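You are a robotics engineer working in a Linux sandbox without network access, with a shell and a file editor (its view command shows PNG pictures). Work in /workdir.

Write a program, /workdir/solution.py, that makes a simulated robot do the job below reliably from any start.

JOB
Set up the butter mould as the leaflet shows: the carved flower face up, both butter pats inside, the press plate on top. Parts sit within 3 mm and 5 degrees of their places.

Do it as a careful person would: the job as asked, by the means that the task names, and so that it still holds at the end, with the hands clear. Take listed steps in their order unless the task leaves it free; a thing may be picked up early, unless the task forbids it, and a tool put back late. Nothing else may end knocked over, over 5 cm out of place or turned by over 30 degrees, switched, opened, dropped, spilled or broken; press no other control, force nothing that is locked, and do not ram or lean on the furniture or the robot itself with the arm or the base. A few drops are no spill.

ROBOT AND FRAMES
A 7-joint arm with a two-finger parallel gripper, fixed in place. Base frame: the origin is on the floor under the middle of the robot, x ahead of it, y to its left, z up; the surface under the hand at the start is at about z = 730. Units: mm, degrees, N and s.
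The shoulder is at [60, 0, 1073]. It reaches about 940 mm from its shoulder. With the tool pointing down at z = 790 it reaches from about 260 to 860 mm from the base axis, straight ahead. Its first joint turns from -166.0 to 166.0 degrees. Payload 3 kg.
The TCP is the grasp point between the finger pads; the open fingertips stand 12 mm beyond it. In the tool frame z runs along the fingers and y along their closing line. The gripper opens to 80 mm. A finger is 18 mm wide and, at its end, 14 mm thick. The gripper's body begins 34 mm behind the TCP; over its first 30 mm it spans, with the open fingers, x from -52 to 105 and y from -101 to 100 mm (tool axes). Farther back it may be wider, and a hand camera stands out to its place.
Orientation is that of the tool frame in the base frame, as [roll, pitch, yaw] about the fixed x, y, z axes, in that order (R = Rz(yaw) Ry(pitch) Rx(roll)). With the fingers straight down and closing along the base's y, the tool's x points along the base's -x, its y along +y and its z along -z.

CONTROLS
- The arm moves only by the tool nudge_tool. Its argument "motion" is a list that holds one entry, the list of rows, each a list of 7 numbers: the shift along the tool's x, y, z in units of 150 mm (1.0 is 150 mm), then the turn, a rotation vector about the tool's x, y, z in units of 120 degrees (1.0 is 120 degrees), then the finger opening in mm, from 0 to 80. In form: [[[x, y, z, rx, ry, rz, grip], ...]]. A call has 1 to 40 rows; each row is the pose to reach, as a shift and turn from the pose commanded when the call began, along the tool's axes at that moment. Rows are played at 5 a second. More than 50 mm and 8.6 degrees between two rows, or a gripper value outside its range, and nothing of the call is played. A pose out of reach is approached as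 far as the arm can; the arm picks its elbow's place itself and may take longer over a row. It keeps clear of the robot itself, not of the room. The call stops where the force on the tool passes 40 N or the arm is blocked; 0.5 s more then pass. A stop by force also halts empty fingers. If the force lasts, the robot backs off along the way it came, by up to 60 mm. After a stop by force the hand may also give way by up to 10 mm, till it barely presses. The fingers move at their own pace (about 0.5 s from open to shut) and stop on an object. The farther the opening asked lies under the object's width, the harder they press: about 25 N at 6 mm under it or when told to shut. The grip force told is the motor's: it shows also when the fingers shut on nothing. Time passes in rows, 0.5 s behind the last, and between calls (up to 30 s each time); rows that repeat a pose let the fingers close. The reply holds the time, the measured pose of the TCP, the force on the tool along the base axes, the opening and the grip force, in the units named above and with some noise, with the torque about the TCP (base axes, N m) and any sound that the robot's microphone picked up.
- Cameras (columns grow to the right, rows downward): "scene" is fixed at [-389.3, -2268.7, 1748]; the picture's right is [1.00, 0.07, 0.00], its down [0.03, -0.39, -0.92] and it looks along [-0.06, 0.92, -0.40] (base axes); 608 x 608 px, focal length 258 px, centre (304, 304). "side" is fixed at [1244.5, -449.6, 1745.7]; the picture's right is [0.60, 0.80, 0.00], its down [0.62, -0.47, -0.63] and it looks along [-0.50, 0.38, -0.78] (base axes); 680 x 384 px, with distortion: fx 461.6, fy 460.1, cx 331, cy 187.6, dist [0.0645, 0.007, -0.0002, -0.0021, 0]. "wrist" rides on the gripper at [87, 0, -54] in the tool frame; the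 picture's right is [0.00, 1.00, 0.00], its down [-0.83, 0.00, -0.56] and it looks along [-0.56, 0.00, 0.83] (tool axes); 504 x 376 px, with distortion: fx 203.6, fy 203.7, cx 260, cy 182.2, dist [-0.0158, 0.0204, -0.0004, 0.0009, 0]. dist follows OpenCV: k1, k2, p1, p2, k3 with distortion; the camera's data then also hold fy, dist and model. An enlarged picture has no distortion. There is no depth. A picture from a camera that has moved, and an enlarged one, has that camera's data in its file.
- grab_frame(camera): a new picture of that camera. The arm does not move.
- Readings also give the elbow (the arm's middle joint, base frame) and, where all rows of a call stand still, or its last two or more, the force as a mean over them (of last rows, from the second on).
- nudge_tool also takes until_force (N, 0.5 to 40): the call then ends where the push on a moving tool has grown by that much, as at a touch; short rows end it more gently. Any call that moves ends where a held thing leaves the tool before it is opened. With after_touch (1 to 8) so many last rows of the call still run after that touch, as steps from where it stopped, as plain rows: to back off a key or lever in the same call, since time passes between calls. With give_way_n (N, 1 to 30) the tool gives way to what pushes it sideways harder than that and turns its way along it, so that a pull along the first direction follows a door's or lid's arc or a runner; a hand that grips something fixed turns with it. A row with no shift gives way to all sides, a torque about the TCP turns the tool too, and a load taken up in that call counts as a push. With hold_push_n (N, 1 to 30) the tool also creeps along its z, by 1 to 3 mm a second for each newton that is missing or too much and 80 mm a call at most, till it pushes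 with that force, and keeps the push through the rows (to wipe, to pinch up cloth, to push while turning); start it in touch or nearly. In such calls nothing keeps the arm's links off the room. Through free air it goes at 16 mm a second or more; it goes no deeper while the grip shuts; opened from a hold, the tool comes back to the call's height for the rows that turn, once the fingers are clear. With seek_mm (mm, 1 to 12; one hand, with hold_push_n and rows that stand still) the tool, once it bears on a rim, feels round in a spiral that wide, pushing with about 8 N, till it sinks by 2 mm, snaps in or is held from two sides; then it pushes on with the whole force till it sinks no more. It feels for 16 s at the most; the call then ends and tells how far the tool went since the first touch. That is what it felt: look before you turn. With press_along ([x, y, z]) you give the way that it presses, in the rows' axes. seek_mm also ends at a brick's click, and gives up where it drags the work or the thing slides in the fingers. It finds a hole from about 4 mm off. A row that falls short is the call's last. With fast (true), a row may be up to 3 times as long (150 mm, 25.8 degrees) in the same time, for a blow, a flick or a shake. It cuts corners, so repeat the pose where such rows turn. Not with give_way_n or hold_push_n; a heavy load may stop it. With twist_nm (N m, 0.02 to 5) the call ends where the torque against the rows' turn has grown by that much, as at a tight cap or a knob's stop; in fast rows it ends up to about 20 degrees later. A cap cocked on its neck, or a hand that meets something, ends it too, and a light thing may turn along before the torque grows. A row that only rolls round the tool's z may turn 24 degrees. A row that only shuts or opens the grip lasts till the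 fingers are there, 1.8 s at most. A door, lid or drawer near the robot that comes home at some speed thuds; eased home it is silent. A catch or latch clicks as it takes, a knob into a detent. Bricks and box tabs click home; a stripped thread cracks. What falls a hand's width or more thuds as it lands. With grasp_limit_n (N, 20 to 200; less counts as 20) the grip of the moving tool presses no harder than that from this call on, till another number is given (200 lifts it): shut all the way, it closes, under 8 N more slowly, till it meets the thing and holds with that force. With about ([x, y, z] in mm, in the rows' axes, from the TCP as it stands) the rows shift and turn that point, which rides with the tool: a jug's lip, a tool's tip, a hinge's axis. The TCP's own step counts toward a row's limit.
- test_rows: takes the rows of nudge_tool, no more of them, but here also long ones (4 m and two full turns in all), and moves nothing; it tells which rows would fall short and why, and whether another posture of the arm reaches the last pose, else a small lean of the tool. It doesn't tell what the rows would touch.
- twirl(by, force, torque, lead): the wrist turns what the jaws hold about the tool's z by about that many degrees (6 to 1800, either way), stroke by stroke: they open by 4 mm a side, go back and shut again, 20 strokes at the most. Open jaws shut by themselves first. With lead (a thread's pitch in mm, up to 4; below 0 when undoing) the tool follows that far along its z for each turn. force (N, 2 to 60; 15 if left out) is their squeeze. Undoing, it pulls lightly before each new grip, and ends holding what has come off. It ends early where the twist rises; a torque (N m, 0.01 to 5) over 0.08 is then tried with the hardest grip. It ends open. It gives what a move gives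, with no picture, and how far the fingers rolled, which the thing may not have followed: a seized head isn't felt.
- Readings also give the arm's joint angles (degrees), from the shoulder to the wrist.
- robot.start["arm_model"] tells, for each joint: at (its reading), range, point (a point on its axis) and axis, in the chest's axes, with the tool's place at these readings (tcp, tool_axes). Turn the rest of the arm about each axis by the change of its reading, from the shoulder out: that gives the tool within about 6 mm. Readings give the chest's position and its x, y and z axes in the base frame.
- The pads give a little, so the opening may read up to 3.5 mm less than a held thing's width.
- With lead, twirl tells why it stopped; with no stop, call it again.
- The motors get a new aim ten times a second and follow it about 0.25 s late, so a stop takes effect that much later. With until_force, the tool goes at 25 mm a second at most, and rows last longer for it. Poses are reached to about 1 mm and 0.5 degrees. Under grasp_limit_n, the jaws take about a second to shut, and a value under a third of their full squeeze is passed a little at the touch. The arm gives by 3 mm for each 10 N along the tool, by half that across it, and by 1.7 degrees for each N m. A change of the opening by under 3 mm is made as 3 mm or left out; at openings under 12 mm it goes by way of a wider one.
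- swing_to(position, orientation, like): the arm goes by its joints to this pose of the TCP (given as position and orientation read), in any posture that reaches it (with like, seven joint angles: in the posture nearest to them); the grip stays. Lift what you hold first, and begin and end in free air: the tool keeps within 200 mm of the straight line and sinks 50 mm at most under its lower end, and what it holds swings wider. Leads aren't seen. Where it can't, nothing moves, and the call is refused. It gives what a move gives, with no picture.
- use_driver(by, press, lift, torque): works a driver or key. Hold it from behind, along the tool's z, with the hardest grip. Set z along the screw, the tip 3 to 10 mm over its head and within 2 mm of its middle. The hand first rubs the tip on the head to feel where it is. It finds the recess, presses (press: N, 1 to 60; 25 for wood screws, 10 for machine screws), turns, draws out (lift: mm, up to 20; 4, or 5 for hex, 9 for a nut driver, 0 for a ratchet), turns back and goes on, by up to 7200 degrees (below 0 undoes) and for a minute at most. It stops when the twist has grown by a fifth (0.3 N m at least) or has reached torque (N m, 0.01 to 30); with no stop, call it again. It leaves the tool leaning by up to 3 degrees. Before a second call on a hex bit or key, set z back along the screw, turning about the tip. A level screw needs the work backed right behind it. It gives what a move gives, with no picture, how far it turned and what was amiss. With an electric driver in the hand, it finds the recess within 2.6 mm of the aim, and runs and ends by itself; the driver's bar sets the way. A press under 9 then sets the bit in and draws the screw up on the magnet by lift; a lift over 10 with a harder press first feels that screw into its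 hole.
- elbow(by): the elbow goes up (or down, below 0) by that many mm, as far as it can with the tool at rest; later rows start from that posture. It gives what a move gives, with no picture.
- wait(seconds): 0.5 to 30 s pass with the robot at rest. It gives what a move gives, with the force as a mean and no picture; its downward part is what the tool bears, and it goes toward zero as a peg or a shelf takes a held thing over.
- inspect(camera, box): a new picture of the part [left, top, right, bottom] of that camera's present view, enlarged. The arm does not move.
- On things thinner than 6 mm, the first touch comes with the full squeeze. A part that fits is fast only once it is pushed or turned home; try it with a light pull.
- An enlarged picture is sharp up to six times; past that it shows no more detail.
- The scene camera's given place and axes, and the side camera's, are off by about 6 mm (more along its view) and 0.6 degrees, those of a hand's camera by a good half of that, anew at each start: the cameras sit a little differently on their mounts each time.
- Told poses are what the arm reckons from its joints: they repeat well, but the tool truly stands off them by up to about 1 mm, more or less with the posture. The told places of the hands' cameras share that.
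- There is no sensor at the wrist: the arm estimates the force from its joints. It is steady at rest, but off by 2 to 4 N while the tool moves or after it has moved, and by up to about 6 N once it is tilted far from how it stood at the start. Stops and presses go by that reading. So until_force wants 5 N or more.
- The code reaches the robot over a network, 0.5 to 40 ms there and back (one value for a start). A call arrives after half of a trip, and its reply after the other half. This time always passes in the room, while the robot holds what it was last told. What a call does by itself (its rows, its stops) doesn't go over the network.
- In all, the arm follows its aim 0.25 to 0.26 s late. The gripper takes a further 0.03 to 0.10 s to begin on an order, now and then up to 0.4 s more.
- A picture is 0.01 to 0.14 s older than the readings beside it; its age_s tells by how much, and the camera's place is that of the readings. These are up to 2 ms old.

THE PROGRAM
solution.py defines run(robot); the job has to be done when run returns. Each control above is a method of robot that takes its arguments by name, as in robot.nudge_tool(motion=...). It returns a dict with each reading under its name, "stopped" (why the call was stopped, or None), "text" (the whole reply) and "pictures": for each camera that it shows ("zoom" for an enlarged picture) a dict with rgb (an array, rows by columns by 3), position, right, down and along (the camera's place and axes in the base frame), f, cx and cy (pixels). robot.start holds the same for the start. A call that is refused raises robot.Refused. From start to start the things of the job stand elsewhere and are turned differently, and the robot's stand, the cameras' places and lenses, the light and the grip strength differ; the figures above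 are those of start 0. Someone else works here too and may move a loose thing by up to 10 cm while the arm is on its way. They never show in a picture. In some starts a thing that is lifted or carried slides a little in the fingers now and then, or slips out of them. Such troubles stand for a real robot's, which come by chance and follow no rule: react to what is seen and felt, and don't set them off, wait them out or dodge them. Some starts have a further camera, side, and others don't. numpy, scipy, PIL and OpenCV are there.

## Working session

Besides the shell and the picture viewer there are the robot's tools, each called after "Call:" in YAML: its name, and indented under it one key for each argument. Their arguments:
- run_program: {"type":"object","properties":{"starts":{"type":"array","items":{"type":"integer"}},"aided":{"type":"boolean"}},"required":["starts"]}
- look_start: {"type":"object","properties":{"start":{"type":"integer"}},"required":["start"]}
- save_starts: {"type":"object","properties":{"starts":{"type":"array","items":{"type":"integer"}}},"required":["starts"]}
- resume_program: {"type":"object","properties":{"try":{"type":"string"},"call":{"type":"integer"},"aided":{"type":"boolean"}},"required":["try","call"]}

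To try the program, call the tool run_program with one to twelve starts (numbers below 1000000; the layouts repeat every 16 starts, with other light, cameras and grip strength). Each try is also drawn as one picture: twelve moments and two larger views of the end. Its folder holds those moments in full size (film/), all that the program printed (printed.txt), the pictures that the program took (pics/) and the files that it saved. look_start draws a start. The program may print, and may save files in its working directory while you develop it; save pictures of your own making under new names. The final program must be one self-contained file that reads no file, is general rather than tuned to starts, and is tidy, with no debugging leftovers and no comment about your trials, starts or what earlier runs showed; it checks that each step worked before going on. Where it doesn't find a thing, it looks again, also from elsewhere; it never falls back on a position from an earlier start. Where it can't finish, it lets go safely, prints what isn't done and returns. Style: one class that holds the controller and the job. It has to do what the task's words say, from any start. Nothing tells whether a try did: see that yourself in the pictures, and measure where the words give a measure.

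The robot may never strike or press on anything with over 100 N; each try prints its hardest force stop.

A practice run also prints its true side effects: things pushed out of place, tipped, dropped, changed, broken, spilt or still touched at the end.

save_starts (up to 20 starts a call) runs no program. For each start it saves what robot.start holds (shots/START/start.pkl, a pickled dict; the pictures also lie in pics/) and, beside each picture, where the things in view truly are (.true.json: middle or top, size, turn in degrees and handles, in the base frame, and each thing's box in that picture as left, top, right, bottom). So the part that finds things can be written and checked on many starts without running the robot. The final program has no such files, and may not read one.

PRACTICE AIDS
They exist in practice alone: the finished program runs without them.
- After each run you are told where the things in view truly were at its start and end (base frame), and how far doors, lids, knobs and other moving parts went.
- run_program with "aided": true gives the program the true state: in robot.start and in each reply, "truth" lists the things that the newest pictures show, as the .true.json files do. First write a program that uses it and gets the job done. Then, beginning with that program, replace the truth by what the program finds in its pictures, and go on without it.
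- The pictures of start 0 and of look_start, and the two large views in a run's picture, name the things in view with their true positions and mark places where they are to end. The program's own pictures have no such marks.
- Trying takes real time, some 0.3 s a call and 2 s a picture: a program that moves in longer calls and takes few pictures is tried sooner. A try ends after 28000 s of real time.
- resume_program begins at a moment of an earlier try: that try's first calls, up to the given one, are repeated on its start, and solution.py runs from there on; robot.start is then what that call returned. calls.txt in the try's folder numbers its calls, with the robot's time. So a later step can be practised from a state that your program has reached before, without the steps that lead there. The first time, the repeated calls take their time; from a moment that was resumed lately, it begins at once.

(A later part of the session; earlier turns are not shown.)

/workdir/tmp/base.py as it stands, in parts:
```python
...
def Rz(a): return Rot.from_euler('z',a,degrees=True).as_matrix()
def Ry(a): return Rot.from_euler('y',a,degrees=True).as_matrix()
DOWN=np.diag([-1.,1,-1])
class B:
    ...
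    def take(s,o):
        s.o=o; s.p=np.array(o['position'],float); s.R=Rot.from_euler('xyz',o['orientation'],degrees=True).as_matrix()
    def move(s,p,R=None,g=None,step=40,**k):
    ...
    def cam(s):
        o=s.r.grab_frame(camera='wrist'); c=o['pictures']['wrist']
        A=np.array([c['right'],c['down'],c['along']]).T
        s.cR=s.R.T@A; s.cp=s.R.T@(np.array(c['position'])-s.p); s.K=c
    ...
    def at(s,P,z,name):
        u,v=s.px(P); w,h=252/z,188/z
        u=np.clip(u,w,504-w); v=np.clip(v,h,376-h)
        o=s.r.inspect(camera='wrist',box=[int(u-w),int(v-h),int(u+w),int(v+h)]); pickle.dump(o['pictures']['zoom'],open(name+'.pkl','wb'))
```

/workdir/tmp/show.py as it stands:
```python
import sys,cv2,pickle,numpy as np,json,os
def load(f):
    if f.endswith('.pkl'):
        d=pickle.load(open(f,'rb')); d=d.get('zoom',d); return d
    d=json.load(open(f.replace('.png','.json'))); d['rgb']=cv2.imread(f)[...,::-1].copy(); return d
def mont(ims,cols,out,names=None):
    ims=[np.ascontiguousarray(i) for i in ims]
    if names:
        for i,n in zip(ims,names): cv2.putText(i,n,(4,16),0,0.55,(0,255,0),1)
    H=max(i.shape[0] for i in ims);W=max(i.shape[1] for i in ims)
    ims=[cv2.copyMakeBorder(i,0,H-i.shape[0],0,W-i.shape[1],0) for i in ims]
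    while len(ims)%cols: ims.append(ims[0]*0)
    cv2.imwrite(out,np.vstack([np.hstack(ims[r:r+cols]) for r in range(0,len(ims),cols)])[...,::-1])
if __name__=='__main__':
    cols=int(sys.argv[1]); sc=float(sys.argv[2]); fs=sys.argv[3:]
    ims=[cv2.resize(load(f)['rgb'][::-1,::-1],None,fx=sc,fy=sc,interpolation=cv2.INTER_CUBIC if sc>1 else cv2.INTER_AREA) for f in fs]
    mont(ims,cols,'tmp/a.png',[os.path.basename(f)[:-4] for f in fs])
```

View /workdir/tmp/b.png

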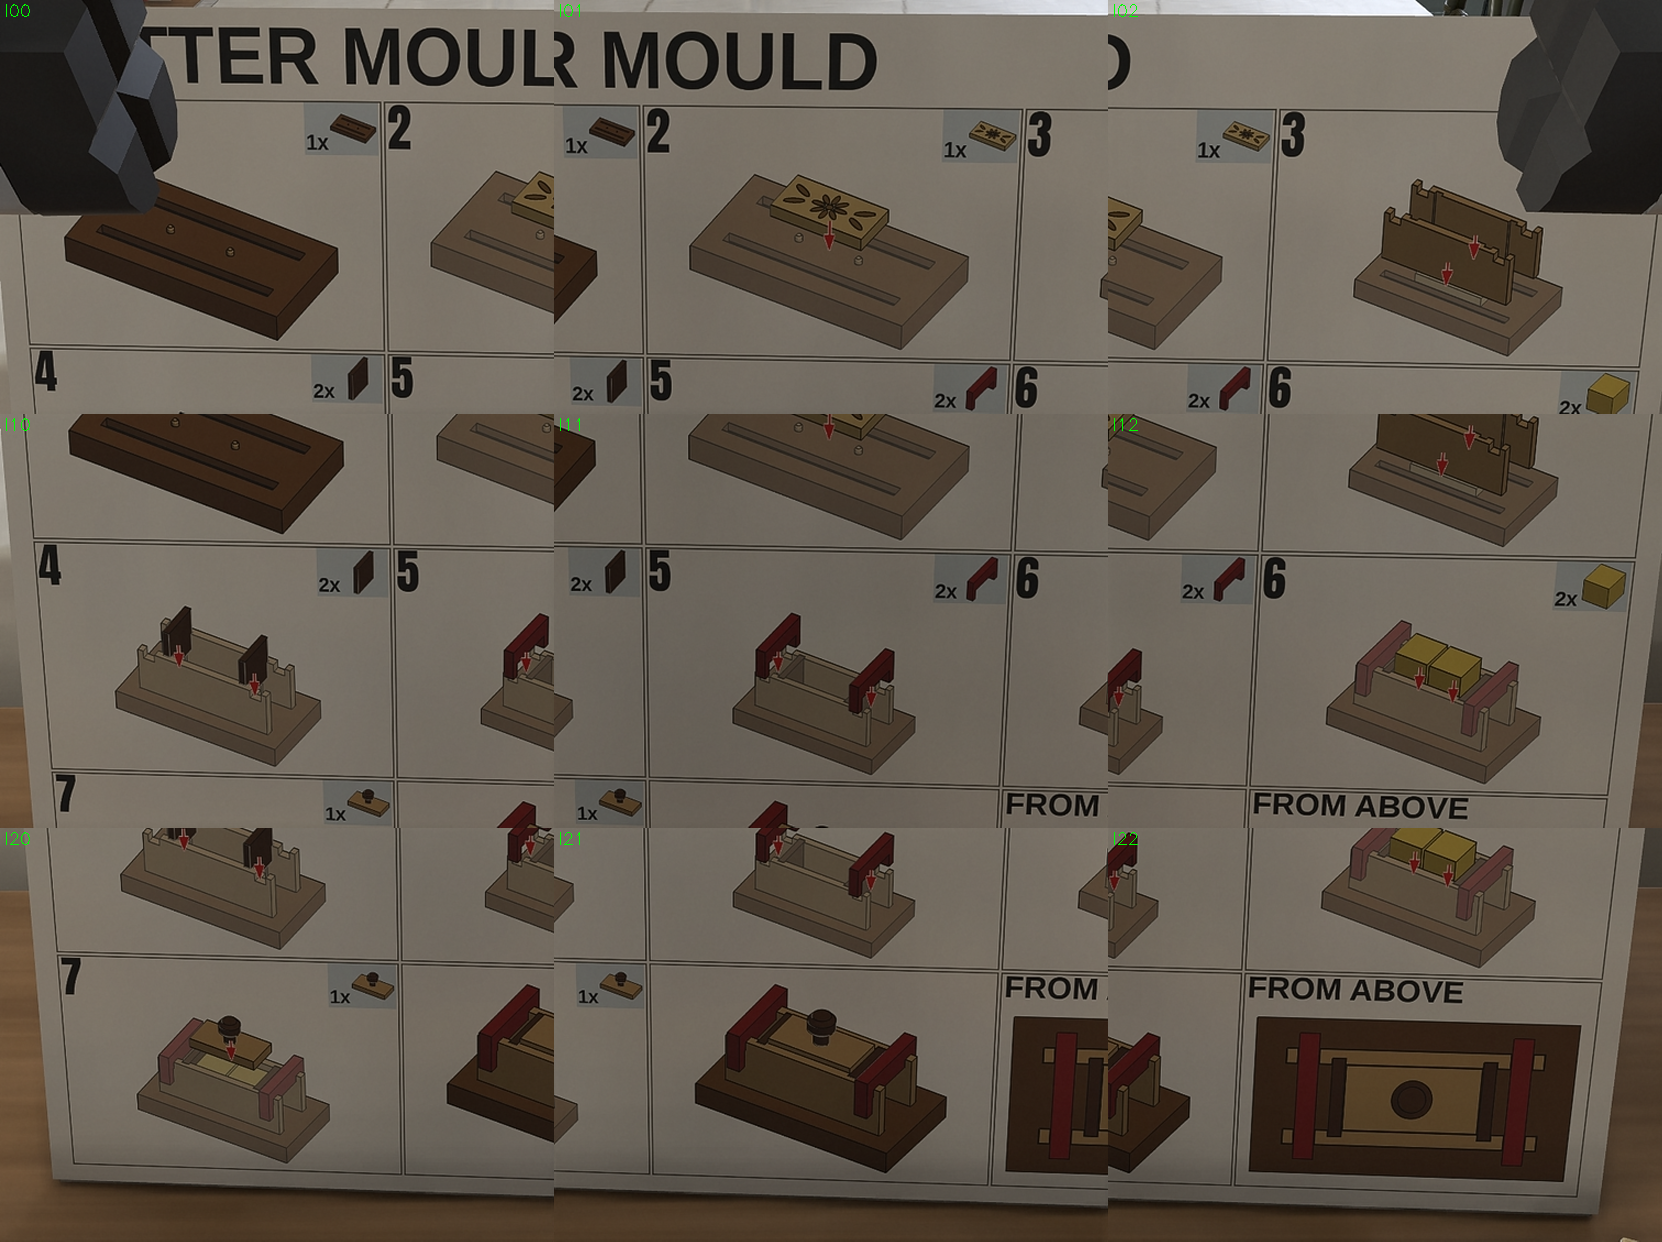

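View /workdir/tmp/a.png

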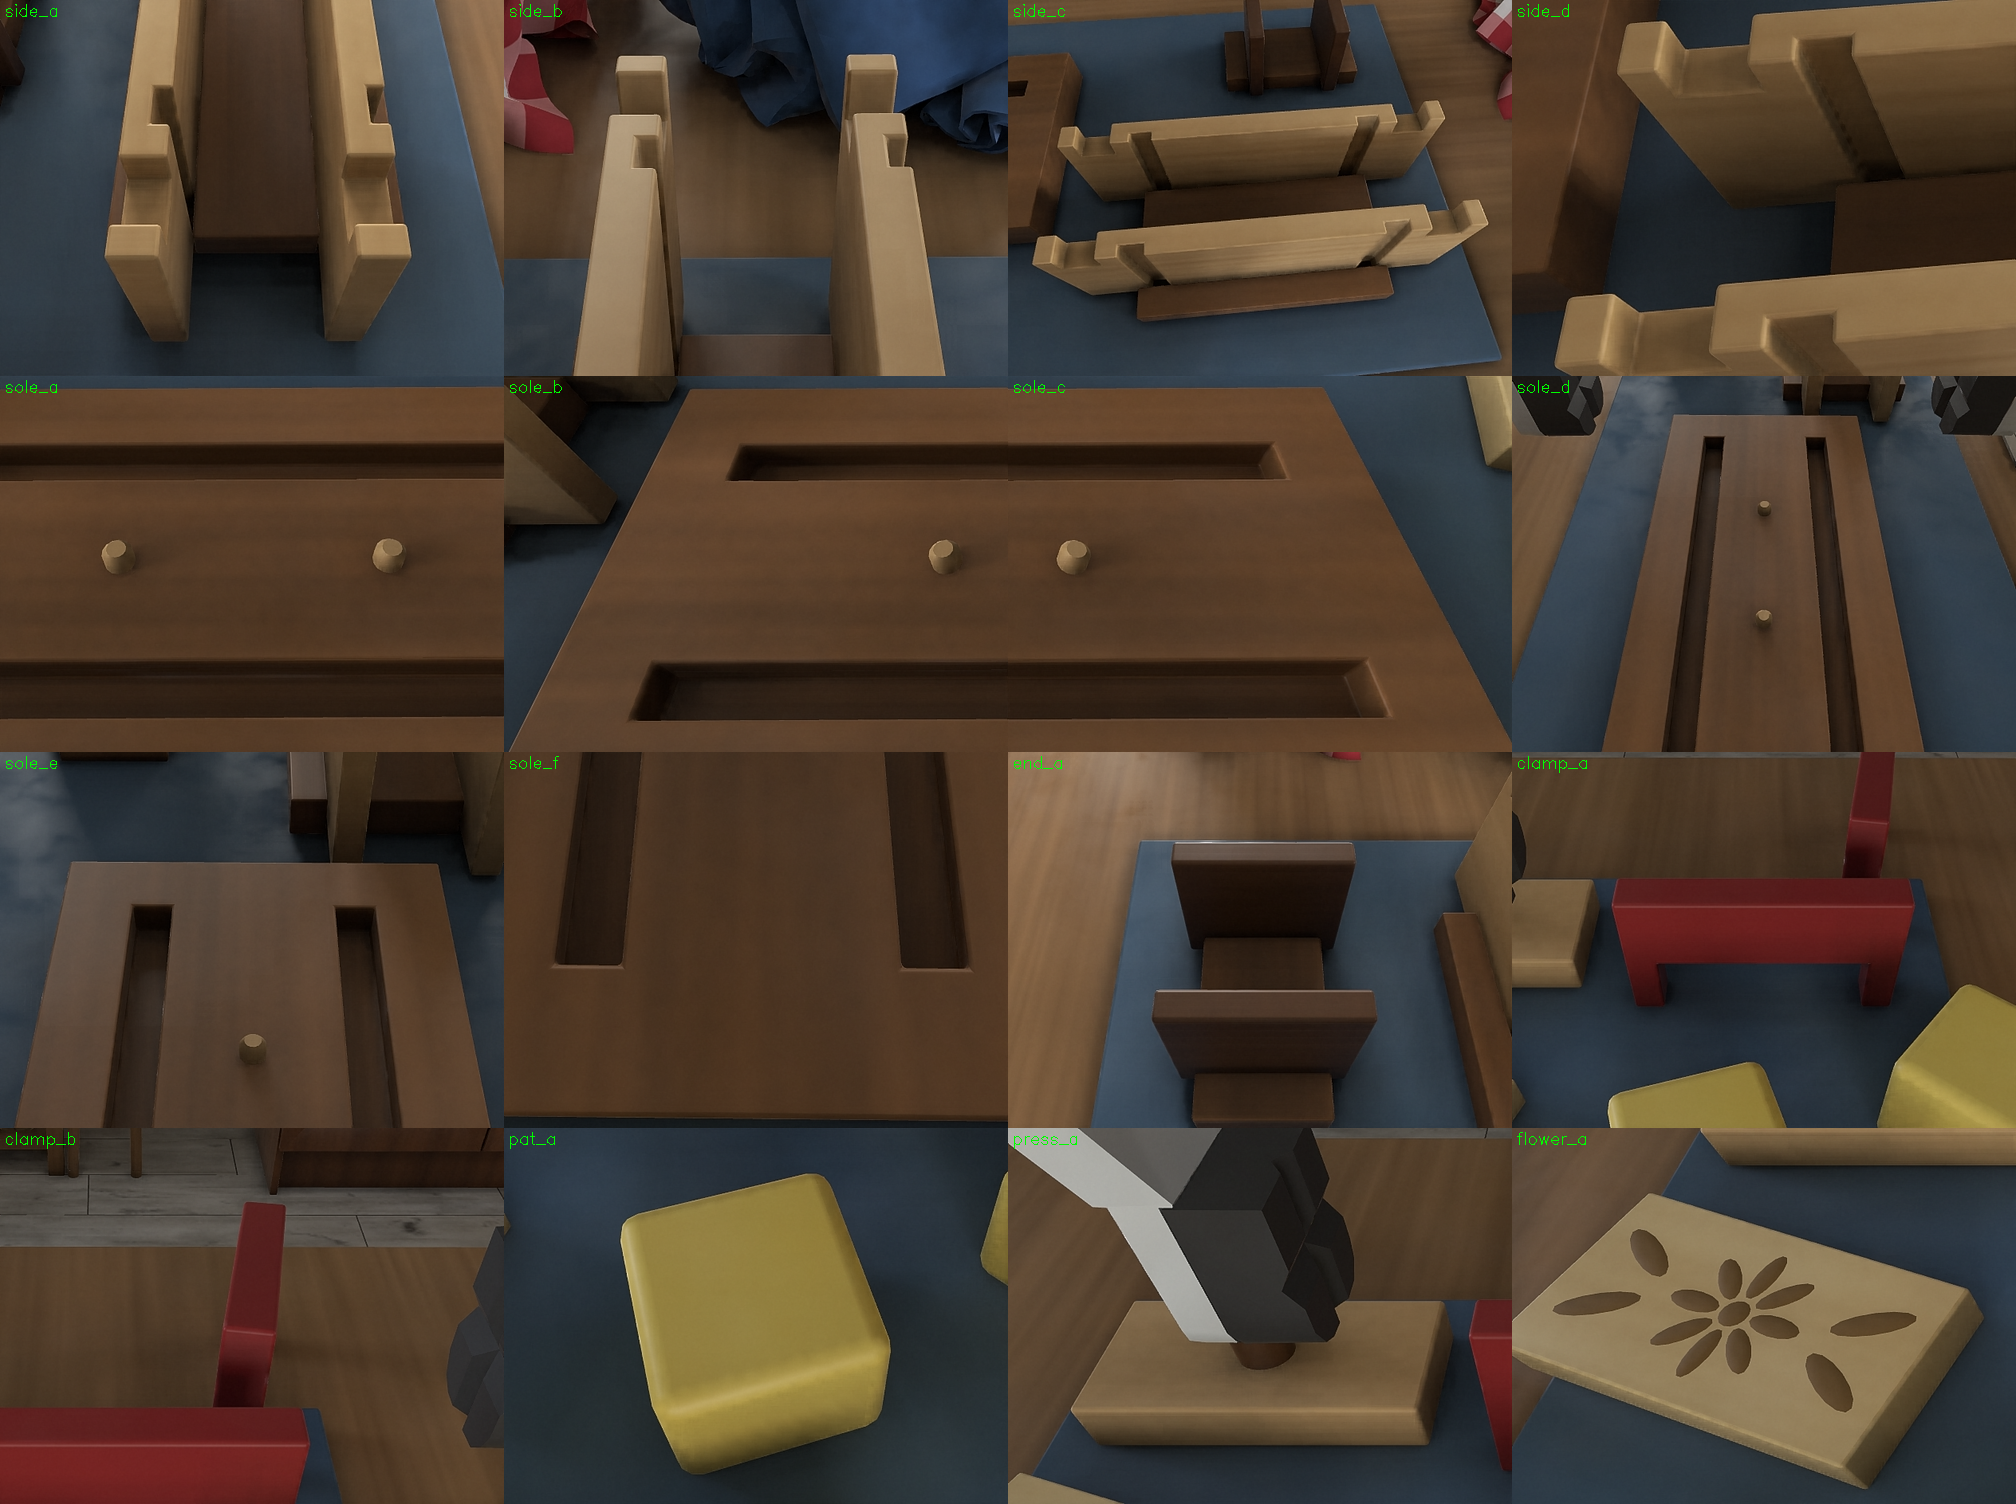

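```bash
cd /workdir; cat > tmp/rect.py <<'E'
import sys; sys.path.insert(0,'tmp')
from show import *
def proj(c,P):
    A=np.array([c['right'],c['down'],c['along']]); q=(P-np.array(c['position']))@A.T
    return np.stack([c['cx']+c['f']*q[...,0]/q[...,2],c['cy']+c['f']*q[...,1]/q[...,2]],-1)
def rect(c,o,eu,ev,ur,vr,s=5,gain=1.6):
    u=np.arange(ur[0],ur[1],1/s); v=np.arange(vr[1],vr[0],-1/s)
    P=np.array(o,float)+u[None,:,None]*np.array(eu,float)+v[:,None,None]*np.array(ev,float)
    m=proj(c,P).astype(np.float32)
    im=cv2.remap(c['rgb'],m[...,0]-.5,m[...,1]-.5,cv2.INTER_CUBIC); im=np.clip(255*(im/255*gain)**.8,0,255).astype(np.uint8)
    ov=im.copy()
    for a in range(int(np.ceil(ur[0]/10))*10,ur[1],10):
        x=int((a-ur[0])*s); cv2.line(ov,(x,0),(x,im.shape[0]),(0,255,255),1); cv2.putText(im,str(a),(x+2,im.shape[0]-4),0,.4,(255,255,255),1)
    for a in range(int(np.ceil(vr[0]/10))*10,vr[1],10):
        y=int((vr[1]-a)*s); cv2.line(ov,(0,y),(im.shape[1],y),(0,255,255),1); cv2.putText(im,str(a),(2,y-2),0,.4,(255,255,255),1)
    return cv2.addWeighted(im,.75,ov,.25,0)
if __name__=='__main__':
    L=lambda n: load(f'runs/004_start2/{n}.pkl')
    X,Y,Z=np.eye(3)
    ims=[rect(L('sole_b'),[650,40,768],Y,-X,(0,140),(-70,70)),rect(L('sole_e'),[650,40,768],Y,-X,(0,140),(-70,70)),
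      rect(L('side_d'),[693,295,0],Y,Z,(-120,20),(730,830)),rect(L('side_a'),[715,295,818],Y,-X,(-120,20),(-50,50)),
      rect(L('clamp_a'),[600,-252,0],X,Z,(-70,70),(730,810)),rect(L('end_a'),[585,297,0],X,Z,(-70,70),(730,820))]
    mont(ims,2,'tmp/a.png')
E
python3 tmp/rect.py
```

```text
(no output)
```

View /workdir/tmp/a.png

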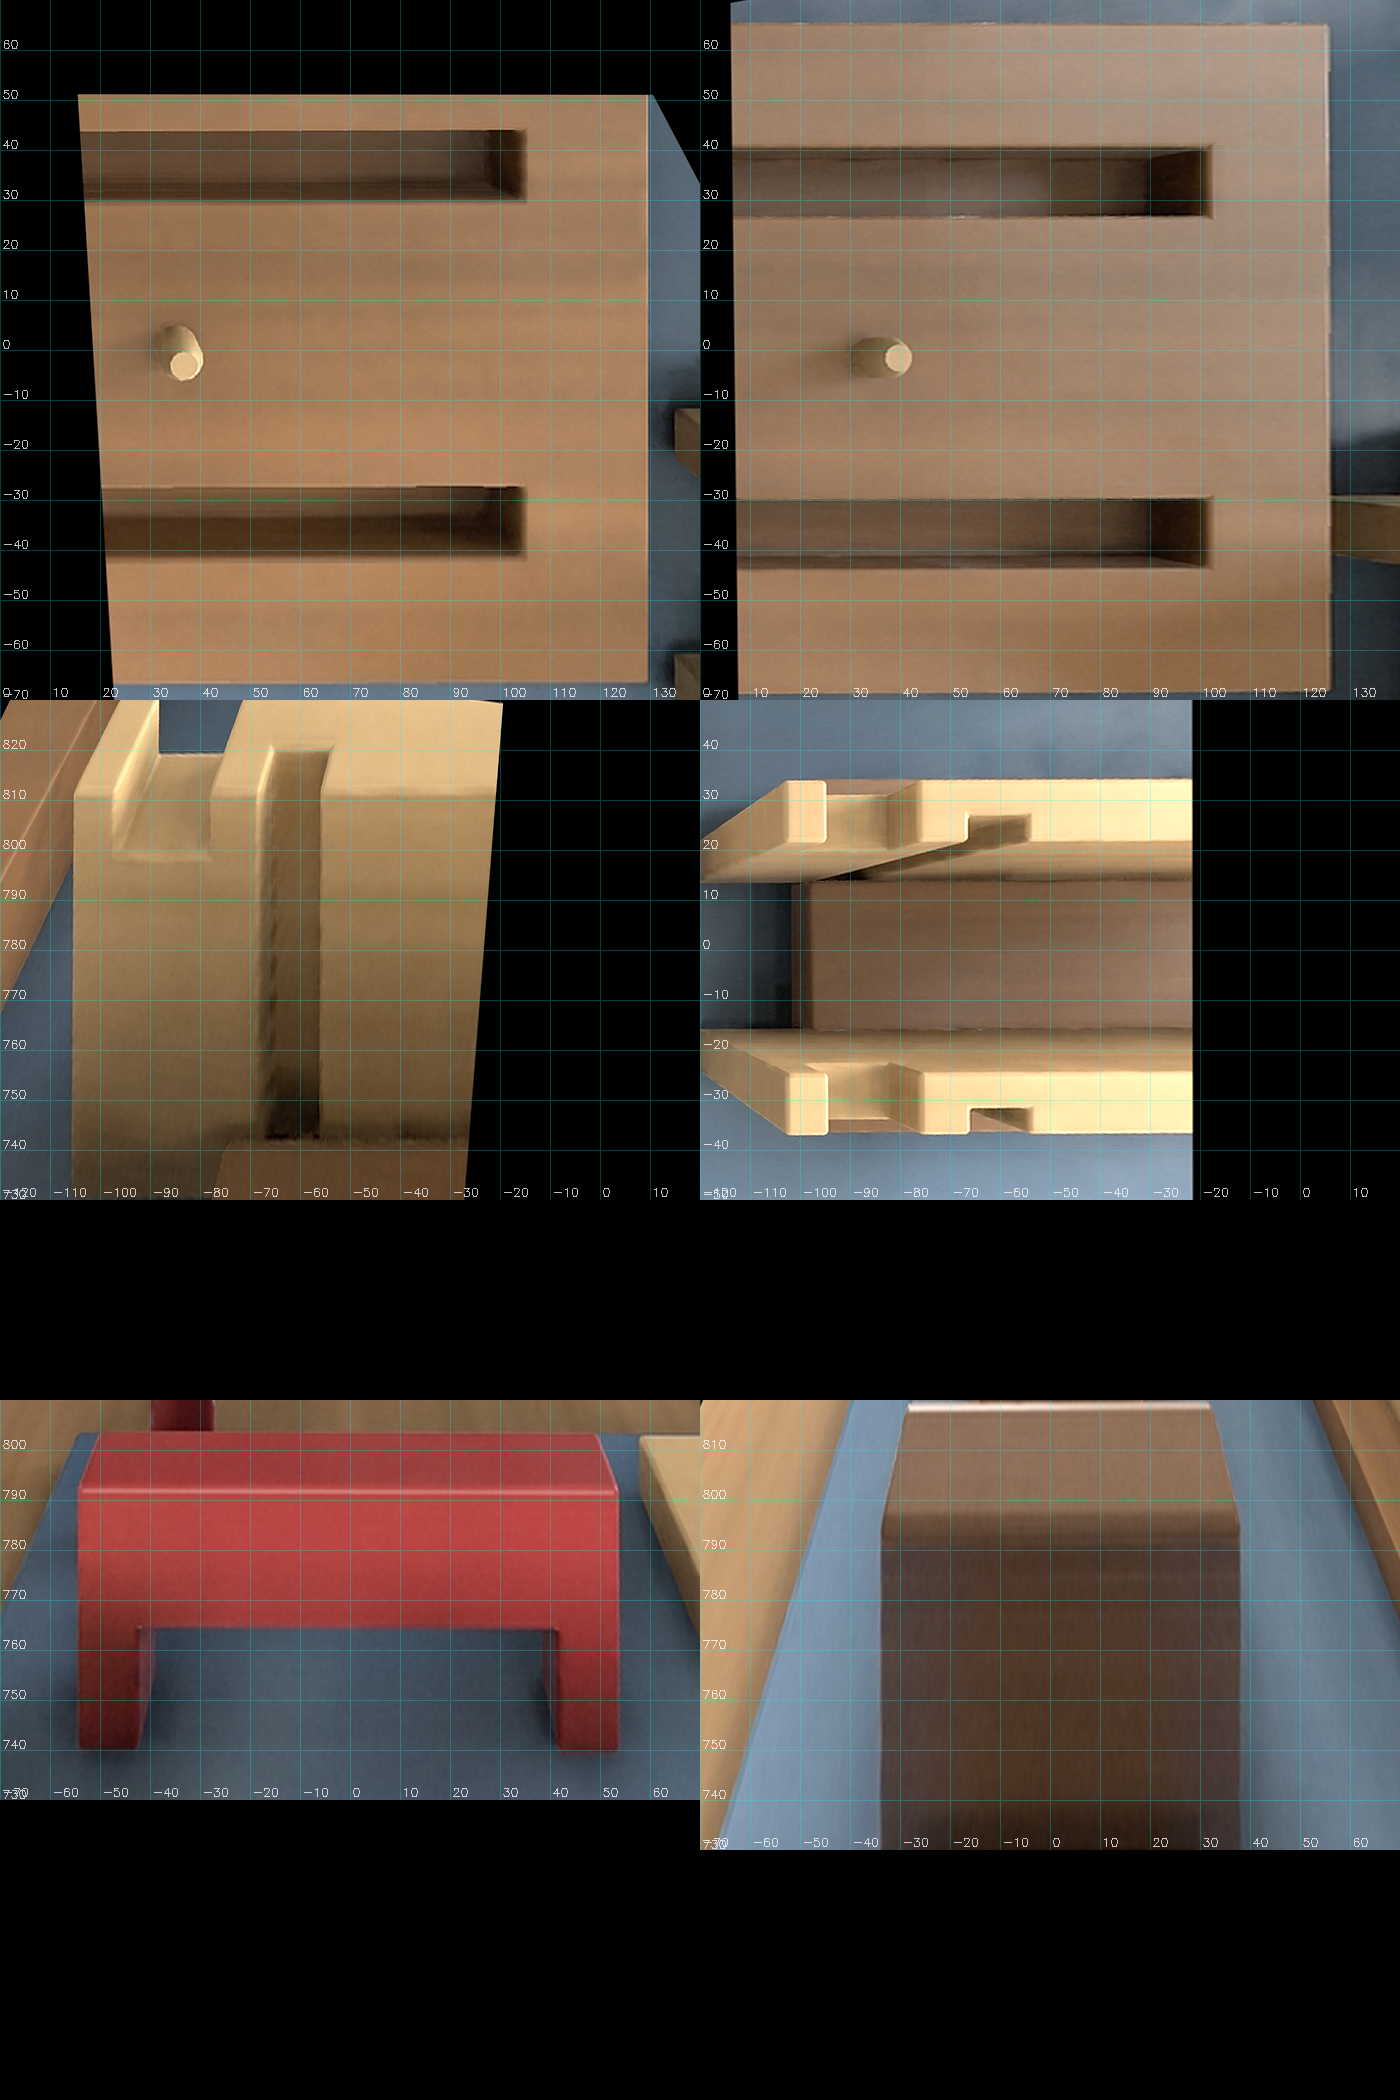

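```bash
cd /workdir; cat shots/11/pics/000_side.json; echo; cat shots/15/pics/000_side.json; cat tmp/base.py > solution.py; cat >> solution.py <<'E'
def run(robot):
    b=B(robot); b.cam()
    c=robot.start['pictures']['side']; C=np.array(c['position']); A=np.array([c['right'],c['down'],c['along']])
    def shot(name):
        P=b.p-b.R[:,2]*60; q=A@(P-C); u,v=c['cx']+c['f']*q[0]/q[2],c['cy']+c['f']*q[1]/q[2]
        h=c['f']*125/q[2]; w=h*680/384
        o=robot.inspect(camera='side',box=[int(u-w),int(v-h),int(u+w),int(v+h)]); d=dict(o['pictures']['zoom']); d['p']=b.p; d['R']=b.R
        pickle.dump(d,open(name+'.pkl','wb'))
    P=np.array([450,150,1050.])
    v=P-C; v/=np.linalg.norm(v); print(v)
    z=np.array([0,0,-1.]); z-=v*(v@z); z/=np.linalg.norm(z)
    for sg in (1,-1):
        R=np.array([np.cross(sg*v,z),sg*v,z]).T
        if R[0,0]<0: break
    b.move(P,R); shot('g_y80')
    b.move(P,R,g=0); robot.wait(seconds=1); shot('g_y0')
    b.move(P,R@Rz(-90)); shot('g_x0')
    b.move(P,R@Rz(-90),g=40);robot.wait(seconds=1);  shot('g_x40')
    b.move(P,R@Rz(-90),g=80);robot.wait(seconds=1);  shot('g_x80')
    b.move(P,R@Rz(-90)@Ry(40),g=80); shot('g_o')
    b.move([550,150,1000],DOWN)
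    for x in range(830,880,8):
        d=b.R.T@(np.array([x,0,810])-b.p)/150
        print(x,robot.test_rows(motion=[[[*map(float,d),0,0,0,80]]]))
E
```

```text
{"position": [1380.7, 2.3, 1712.9], "right": [0.4392, 0.8984, 0.0], "down": [0.5929, -0.2898, -0.7513], "along": [-0.675, 0.3299, -0.66], "f": 519.4, "cx": 331.0, "cy": 187.6, "fy": 517.8, "dist": [0.0645, 0.007, -0.0002, -0.0021, 0], "model": "radial", "age_s": 0.032}
{"position": [-384.7, -2208.0, 1404.3], "right": [0.9186, -0.3953, 0.0], "down": [-0.0787, -0.1829, -0.98], "along": [0.3874, 0.9002, -0.1991], "f": 519.4, "cx": 331.0, "cy": 187.6, "fy": 517.8, "dist": [0.0645, 0.007, -0.0002, -0.0021, 0], "model": "radial", "age_s": 0.031}
```

Call:
run_program:
  starts: [15]

```text
start 15: the program ran to its end; ended at 17 s after 24 calls; force stops 0; side effects: none; picture: runs/005_start15/film.png
truly, at the start (base frame, mm): carved flower plate middle [782.0, -38.0, 747.0], turned 107.0 degrees; grooved side board middle [687.0, 395.0, 780.0], turned -90.0 degrees; dark end board middle [585.0, 458.0, 775.0], turned -90.0 degrees; red clamp middle [493.0, -164.0, 756.0], turned 161.0 degrees; butter pat middle [542.0, -59.0, 761.0], turned 81.0 degrees; grooved side board middle [743.0, 395.0, 780.0], turned -90.0 degrees; dark end board middle [585.0, 402.0, 775.0], turned -90.0 degrees; red clamp middle [624.0, -233.0, 766.0], turned -99.0 degrees; butter pat middle [655.0, -80.0, 761.0], turned -90.0 degrees; knobbed press plate middle [750.0, -224.0, 767.0], turned 55.0 degrees
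truly, at the end (base frame, mm): carved flower plate middle [782.0, -38.0, 747.0], turned 107.0 degrees; grooved side board middle [687.0, 395.0, 780.0], turned -90.0 degrees; dark end board middle [585.0, 458.0, 775.0], turned -90.0 degrees; red clamp middle [493.0, -164.0, 756.0], turned 161.0 degrees; butter pat middle [542.0, -59.0, 761.0], turned 81.0 degrees; grooved side board middle [743.0, 395.0, 780.0], turned -90.0 degrees; dark end board middle [585.0, 402.0, 775.0], turned -90.0 degrees; red clamp middle [624.0, -233.0, 766.0], turned -99.0 degrees; butter pat middle [655.0, -80.0, 761.0], turned -90.0 degrees; knobbed press plate middle [750.0, -224.0, 767.0], turned 55.0 degrees; butter mould sole middle [650.0, 140.0, 758.0], turned -90.0 degrees; blue work board middle [660.0, 140.0, 743.0], turned -90.0 degrees; butter mould leaflet middle [935.0, 120.0, 863.0], turned -90.0 degrees
 -> [ 449.8  149.2 1050.1] [-172.0, 0.2, 160.7] None [-1.0, 0.9, -1.3] 80.0 [41.5, -19.0, -17.2, 140.2, -12.6, 64.2, 50.9] []
move [ 450.  150. 1050.] -> [ 449.6  150.9 1050.3] [-172.0, -0.3, 160.1] None [-1.0, 0.0, -1.5] 0.0 [41.5, -18.7, -17.2, 139.9, -12.0, 64.5, 51.1] []
move [ 450.  150. 1050.] -> [ 450.   150.1 1049.9] [179.8, -8.1, -109.1] None [0.6, 0.4, 0.6] 0.0 [53.7, -20.4, -28.7, 139.7, -16.6, 65.4, -36.0] []
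move [ 450.  150. 1050.] -> [ 450.1  150.1 1049.7] [-179.8, -8.1, -109.7] None [1.0, 0.0, 0.1] 40.0 [53.5, -20.4, -28.5, 139.8, -16.8, 65.2, -35.2] []
move [ 450.  150. 1050.] -> [ 450.1  150.1 1049.7] [-179.8, -8.1, -109.7] None [1.0, 0.1, 0.1] 80.0 [53.5, -20.4, -28.5, 139.8, -16.8, 65.2, -35.2] []
move [ 450.  150. 1050.] -> [ 449.9  149.9 1050.4] [179.7, -48.1, -109.0] None [-1.3, -0.3, 0.3] 80.0 [55.3, 2.7, -21.3, 120.4, -25.7, 97.7, -31.0] []
move [ 550  150 1000] -> [ 550.5  149.2 1000.7] [-180.0, -0.2, 180.0] None [-0.5, -0.4, 0.8] 80.0 [44.9, -1.0, -27.9, 130.7, -0.6, 50.4, 17.3] []
830 {'stopped': None, 'text': 'every row is in reach', 'every row is in reach': '', 'pictures': {}}
838 {'stopped': None, 'text': 'every row is in reach', 'every row is in reach': '', 'pictures': {}}
846 {'stopped': None, 'text': 'every row is in reach', 'every row is in reach': '', 'pictures': {}}
854 {'stopped': None, 'text': 'every row is in reach', 'every row is in reach': '', 'pictures': {}}
862 {'stopped': None, 'text': 'every row is in reach', 'every row is in reach': '', 'pictures': {}}
870 {'stopped': None, 'text': 'would fall short: row 1 (row 1: the arm is stretched; short by 6.0 mm and 0.0 degrees; no clear posture reaches the last pose from here; it does with the tool turned by [21.0, -21.0, 0.0] degrees about the base axes)', 'would fall short': 'row 1 (row 1: the arm is stretched; short by 6.0 mm and 0.0 degrees; no clear posture reaches the last pose from here; it does with the tool turned by [21.0, -21.0, 0.0] degrees about the base axes)', 'pictures': {}}
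878 {'stopped': None, 'text': 'would fall short: row 1 (row 1: the arm is stretched; short by 16.0 mm and 0.0 degrees; no clear posture reaches the last pose from here; it does with the tool turned by [0.0, -30.0, 0.0] degrees about the base axes)', 'would fall short': 'row 1 (row 1: the arm is stretched; short by 16.0 mm and 0.0 degrees; no clear posture reaches the last pose from here; it does with the tool turned by [0.0, -30.0, 0.0] degrees about the base axes)', 'pictures': {}}
```

```bash
cd /workdir; cat > tmp/g.py <<'E'
import sys; sys.path.insert(0,'tmp')
from rect import *
ims=[]
for n,ax in [('g_y80',0),('g_y0',0),('g_x0',1),('g_x40',1),('g_x80',1),('g_o',1)]:
    c=load(f'runs/005_start15/{n}.pkl'); R=c['R']
    ims.append(rect(c,c['p'],R[:,ax],-R[:,2],(-120,130),(-40,150),s=3.4,gain=1.5))
mont(ims,2,'tmp/a.png')
E
python3 tmp/g.py
```

```text
(no output)
```

View /workdir/tmp/a.png

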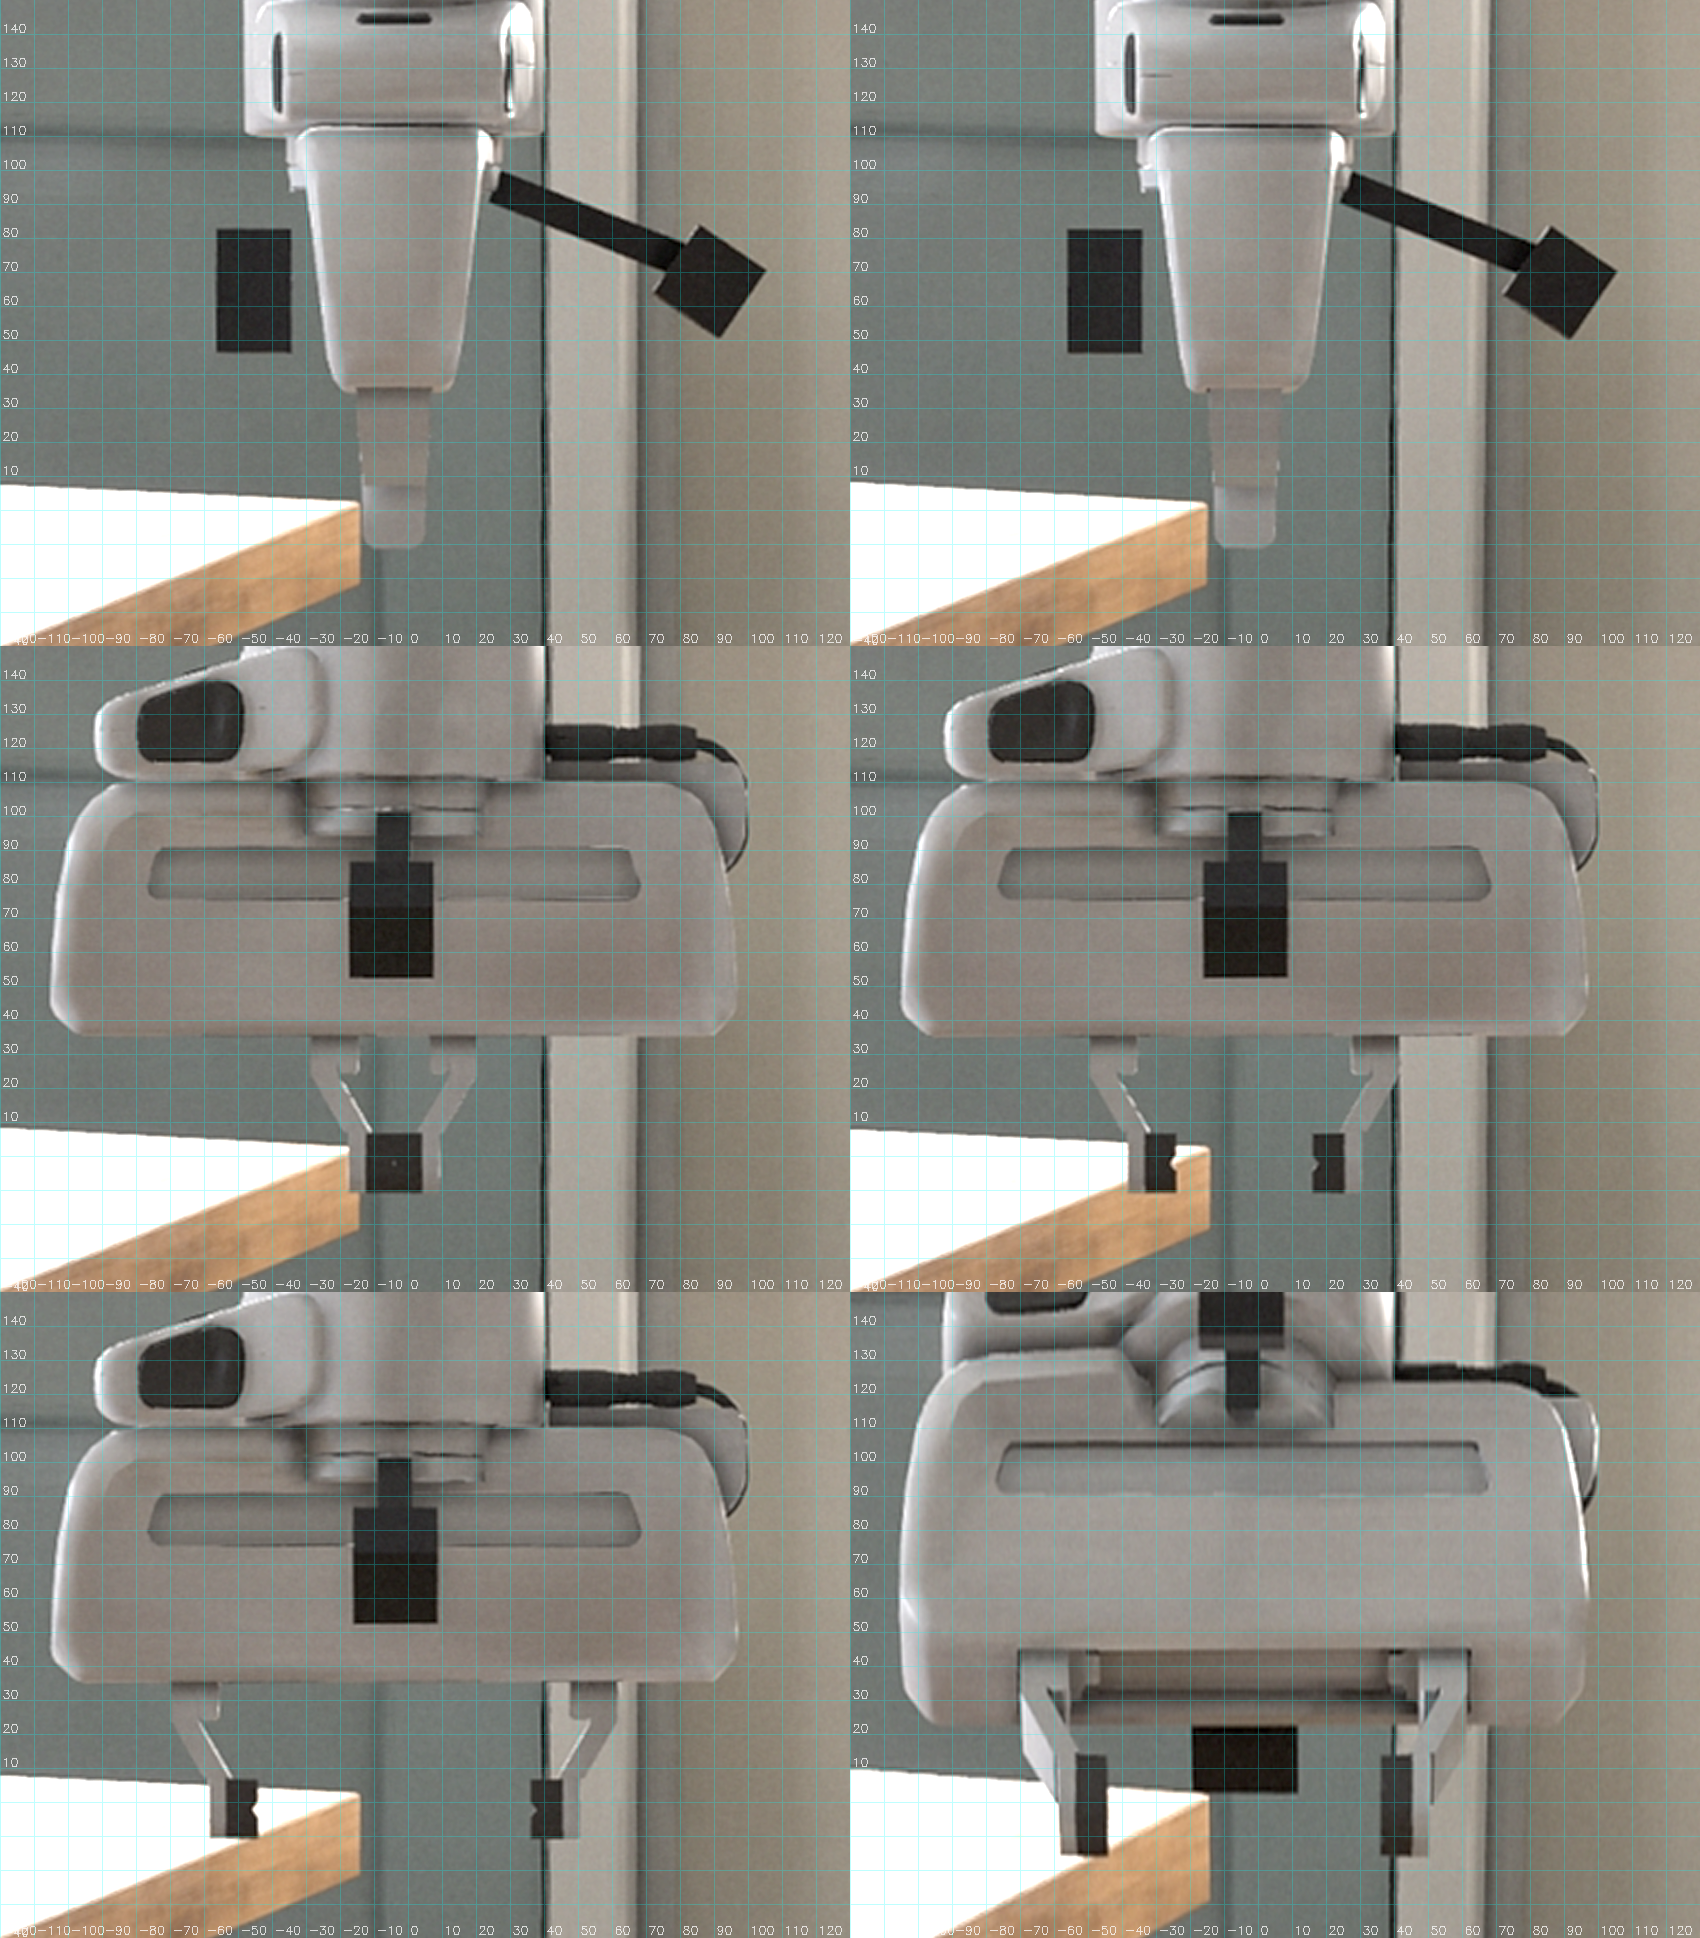

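```bash
cd /workdir; cat tmp/base.py > solution.py; cat >> solution.py <<'E'
def run(robot):
    b=B(robot); b.cam()
    def fine(p,R,g=None):
        b.move(p,R,g)
        for i in range(3):
            if np.linalg.norm(b.p-p)<0.25: break
            b.move(p,R)
    def grip(g):
        b.g=g; o=robot.nudge_tool(motion=[[[0,0,0,0,0,0,g]]*2]); b.take(o); print('grip',o['text'].replace('\n',' | ')[:260])
    def pick(p,R,g,name):
        p=np.array(p,float)
        b.move([*b.p[:2],900]); b.move([*p[:2],900],R,g); fine(p+[0,0,25],R); b.move(p,R,step=15); grip(0)
        b.move([*p[:2],900],R); b.at(b.p+[0,0,-20],1.6,name)
    def place(p,R,h,g,name):
        p=np.array(p,float)
        b.move([*p[:2],900],R); fine(p+[0,0,h],R); b.at(b.p+[0,0,-30],1.6,name)
        o=b.move(p-[0,0,6],R,until_force=7,step=5); print(o['text'].replace('\n',' | ')[:400])
        o=robot.wait(seconds=0.5); print(o['position'],o['contact_force'])
        grip(g); b.move([*p[:2],900],R)
    b.move([600,0,950],DOWN)
    pick([747,-197,754.5],Rz(-19)@DOWN,70,'h_flower')
    place([650,40,784.5],Rz(-90)@DOWN,14,70,'p_flower')
    pick([743,295,813],Rz(-90)@DOWN,36,'h_side')
    place([616,40,829],Rz(-90)@DOWN,22,36,'p_side')
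    pick([687,295,813],Rz(-90)@DOWN,36,'h_side2')
    place([684,40,829],Rz(90)@DOWN,22,36,'p_side2')
    pick([585,302,806],DOWN,30,'h_end')
    place([650,99.5,834],DOWN,70,24,'p_end')
    pick([585,358,806],DOWN,30,'h_end2')
    place([650,-19.5,834],DOWN,70,24,'p_end2')
    pick([600,-260,793],DOWN,40,'h_clamp')
    place([650,-44,851],DOWN,42,30,'p_clamp')
    b.move([650,40,950],DOWN); b.at([650,40,830],2,'fin')
    robot.grab_frame(camera='scene')
E
```

```text
(no output)
```

Call:
run_program:
  starts: [2]

```text
start 2: the program crashed; ended at 56 s after 59 calls; force stops 1, the hardest at 135 N; side effects: wj side0 is still touched; picture: runs/006_start2/film.png
truly, at the start (base frame, mm): carved flower plate middle [747.0, -197.0, 747.0], turned -19.0 degrees; grooved side board middle [687.0, 295.0, 780.0], turned -90.0 degrees; dark end board middle [585.0, 358.0, 775.0], turned -90.0 degrees; red clamp middle [600.0, -260.0, 766.0], turned -90.0 degrees; butter pat middle [527.0, -194.0, 761.0], turned 51.0 degrees; grooved side board middle [743.0, 295.0, 780.0], turned -90.0 degrees; dark end board middle [585.0, 302.0, 775.0], turned -90.0 degrees; red clamp middle [549.0, -352.0, 761.0], turned -10.0 degrees; butter pat middle [617.0, -164.0, 761.0], turned 17.0 degrees; knobbed press plate middle [730.0, -290.0, 767.0], turned 0.0 degrees; butter mould sole middle [650.0, 40.0, 758.0], turned -90.0 degrees; blue work board middle [660.0, 40.0, 743.0], turned -90.0 degrees
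truly, at the end (base frame, mm): carved flower plate middle [665.0, 41.0, 780.0], turned -91.0 degrees; grooved side board middle [686.0, 230.0, 867.0], turned -136.0 degrees; dark end board middle [585.0, 358.0, 775.0], turned -90.0 degrees; red clamp middle [600.0, -260.0, 766.0], turned -90.0 degrees; butter pat middle [527.0, -194.0, 761.0], turned 51.0 degrees; grooved side board middle [616.0, 40.0, 798.0], turned -90.0 degrees; dark end board middle [585.0, 302.0, 775.0], turned -90.0 degrees; red clamp middle [549.0, -352.0, 761.0], turned -10.0 degrees; butter pat middle [617.0, -164.0, 761.0], turned 17.0 degrees; knobbed press plate middle [730.0, -290.0, 767.0], turned 0.0 degrees; blue work board middle [660.0, 40.0, 743.0], turned -90.0 degrees; butter mould sole middle [650.0, 40.0, 758.0], turned -90.0 degrees; butter mould leaflet middle [931.0, 11.0, 863.0], turned -92.0 degrees; blue t-shirt middle [753.0, 585.0, 762.0], its own corners (two of the hem, then the upper outer ends) [[728.0, 585.0, 737.0], [758.0, 570.0, 732.0], [814.0, 502.0, 731.0], [749.0, 674.0, 731.0]], the middle of its top edge [797.0, 615.0, 731.0], 20% lying open; checked napkin middle [572.0, 597.0, 752.0], its own corners [[527.0, 673.0, 746.0], [492.0, 543.0, 730.0], [648.0, 492.0, 730.0], [659.0, 626.0, 730.0]], 29% lying open
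[686.3 294.9 837.3] [-179.7, 0.1, 90.1] None [-1.5, -0.3, -0.2] 35.7 [33.1, 42.3, -9.3, 92.1, 8.8, 46.5, 110.0] []
move [687. 295. 838.] -> [687.  294.4 837.8] [-179.8, 0.1, 90.1] None [-1.1, 0.0, 0.4] 35.7 [33.1, 42.3, -9.4, 92.2, 8.8, 46.4, 110.0] []
move [687. 295. 838.] -> [687.5 294.9 838.7] [179.8, -0.3, 90.1] None [-1.0, -0.6, 0.2] 35.7 [33.1, 42.1, -9.3, 92.4, 8.9, 45.9, 109.8] []
move [687. 295. 813.] -> [686.6 295.7 812.9] [179.9, 0.2, 89.7] None [-0.2, 0.9, -1.4] 35.7 [33.3, 44.9, -9.3, 91.8, 9.1, 43.9, 110.4] []
grip time: 50.4 | position: [686.5, 295.7, 813.0] | orientation: [179.9, 0.2, 89.7] | contact_force: [-0.6, 0.8, -1.6] | mean force: [-0.31, 0.98, -1.5] | moment: [-0.2, -0.16, 0.05] | finger_gap: 11.8 | grasp_force: 22.1 | joint angles: [33.2, 44.9, -9.2, 91.8, 9.
move [687. 295. 900.] -> [687.1 294.4 899.7] [179.8, 0.2, 89.7] None [0.4, -0.9, -1.0] 11.8 [34.1, 36.5, -10.6, 92.3, 7.7, 51.9, 111.1] []
move [684.  40. 900.] -> [686.5 231.9 899.8] [-179.8, 0.0, 44.3] None [-0.8, 0.9, -1.5] 11.8 [76.8, 89.2, -93.5, 93.6, 89.1, 93.7, 118.8] []
move [684.  40. 851.] -> [686.6 230.2 899.5] [-179.9, 0.0, 44.4] None [-1.7, 2.1, -0.5] 11.8 [76.9, 89.2, -93.4, 93.8, 89.0, 93.4, 118.6] []
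move [684.  40. 851.] -> [686.6 230.1 899.5] [-179.9, 0.0, 44.4] None [-1.7, 2.1, -0.5] 11.8 [76.9, 89.2, -93.4, 93.8, 89.0, 93.4, 118.6] []
move [684.  40. 851.] -> [686.6 230.1 899.4] [-179.9, 0.0, 44.4] None [-1.8, 2.1, -0.5] 11.8 [76.9, 89.2, -93.4, 93.8, 89.0, 93.4, 118.6] []
move [684.  40. 851.] -> [686.6 230.1 899.4] [-179.9, 0.0, 44.4] None [-1.7, 2.1, -0.5] 11.8 [76.9, 89.2, -93.4, 93.8, 89.0, 93.4, 118.6] []
Traceback (most recent call last):
  File "solution.py", line 61, in run
    place([684,40,829],Rz(90)@DOWN,22,36,'p_side2')
    ~~~~~^^^^^^^^^^^^^^^^^^^^^^^^^^^^^^^^^^^^^^^^^^
  File "solution.py", line 52, in place
    o=b.move(p-[0,0,6],R,until_force=7,step=5); print(o['text'].replace('\n',' | ')[:400])
  File "solution.py", line 18, in move
    o=s.r.nudge_tool(motion=[rows],**k); s.take(o)
Refused: the rows must be a list of 1 to 40 entries
```

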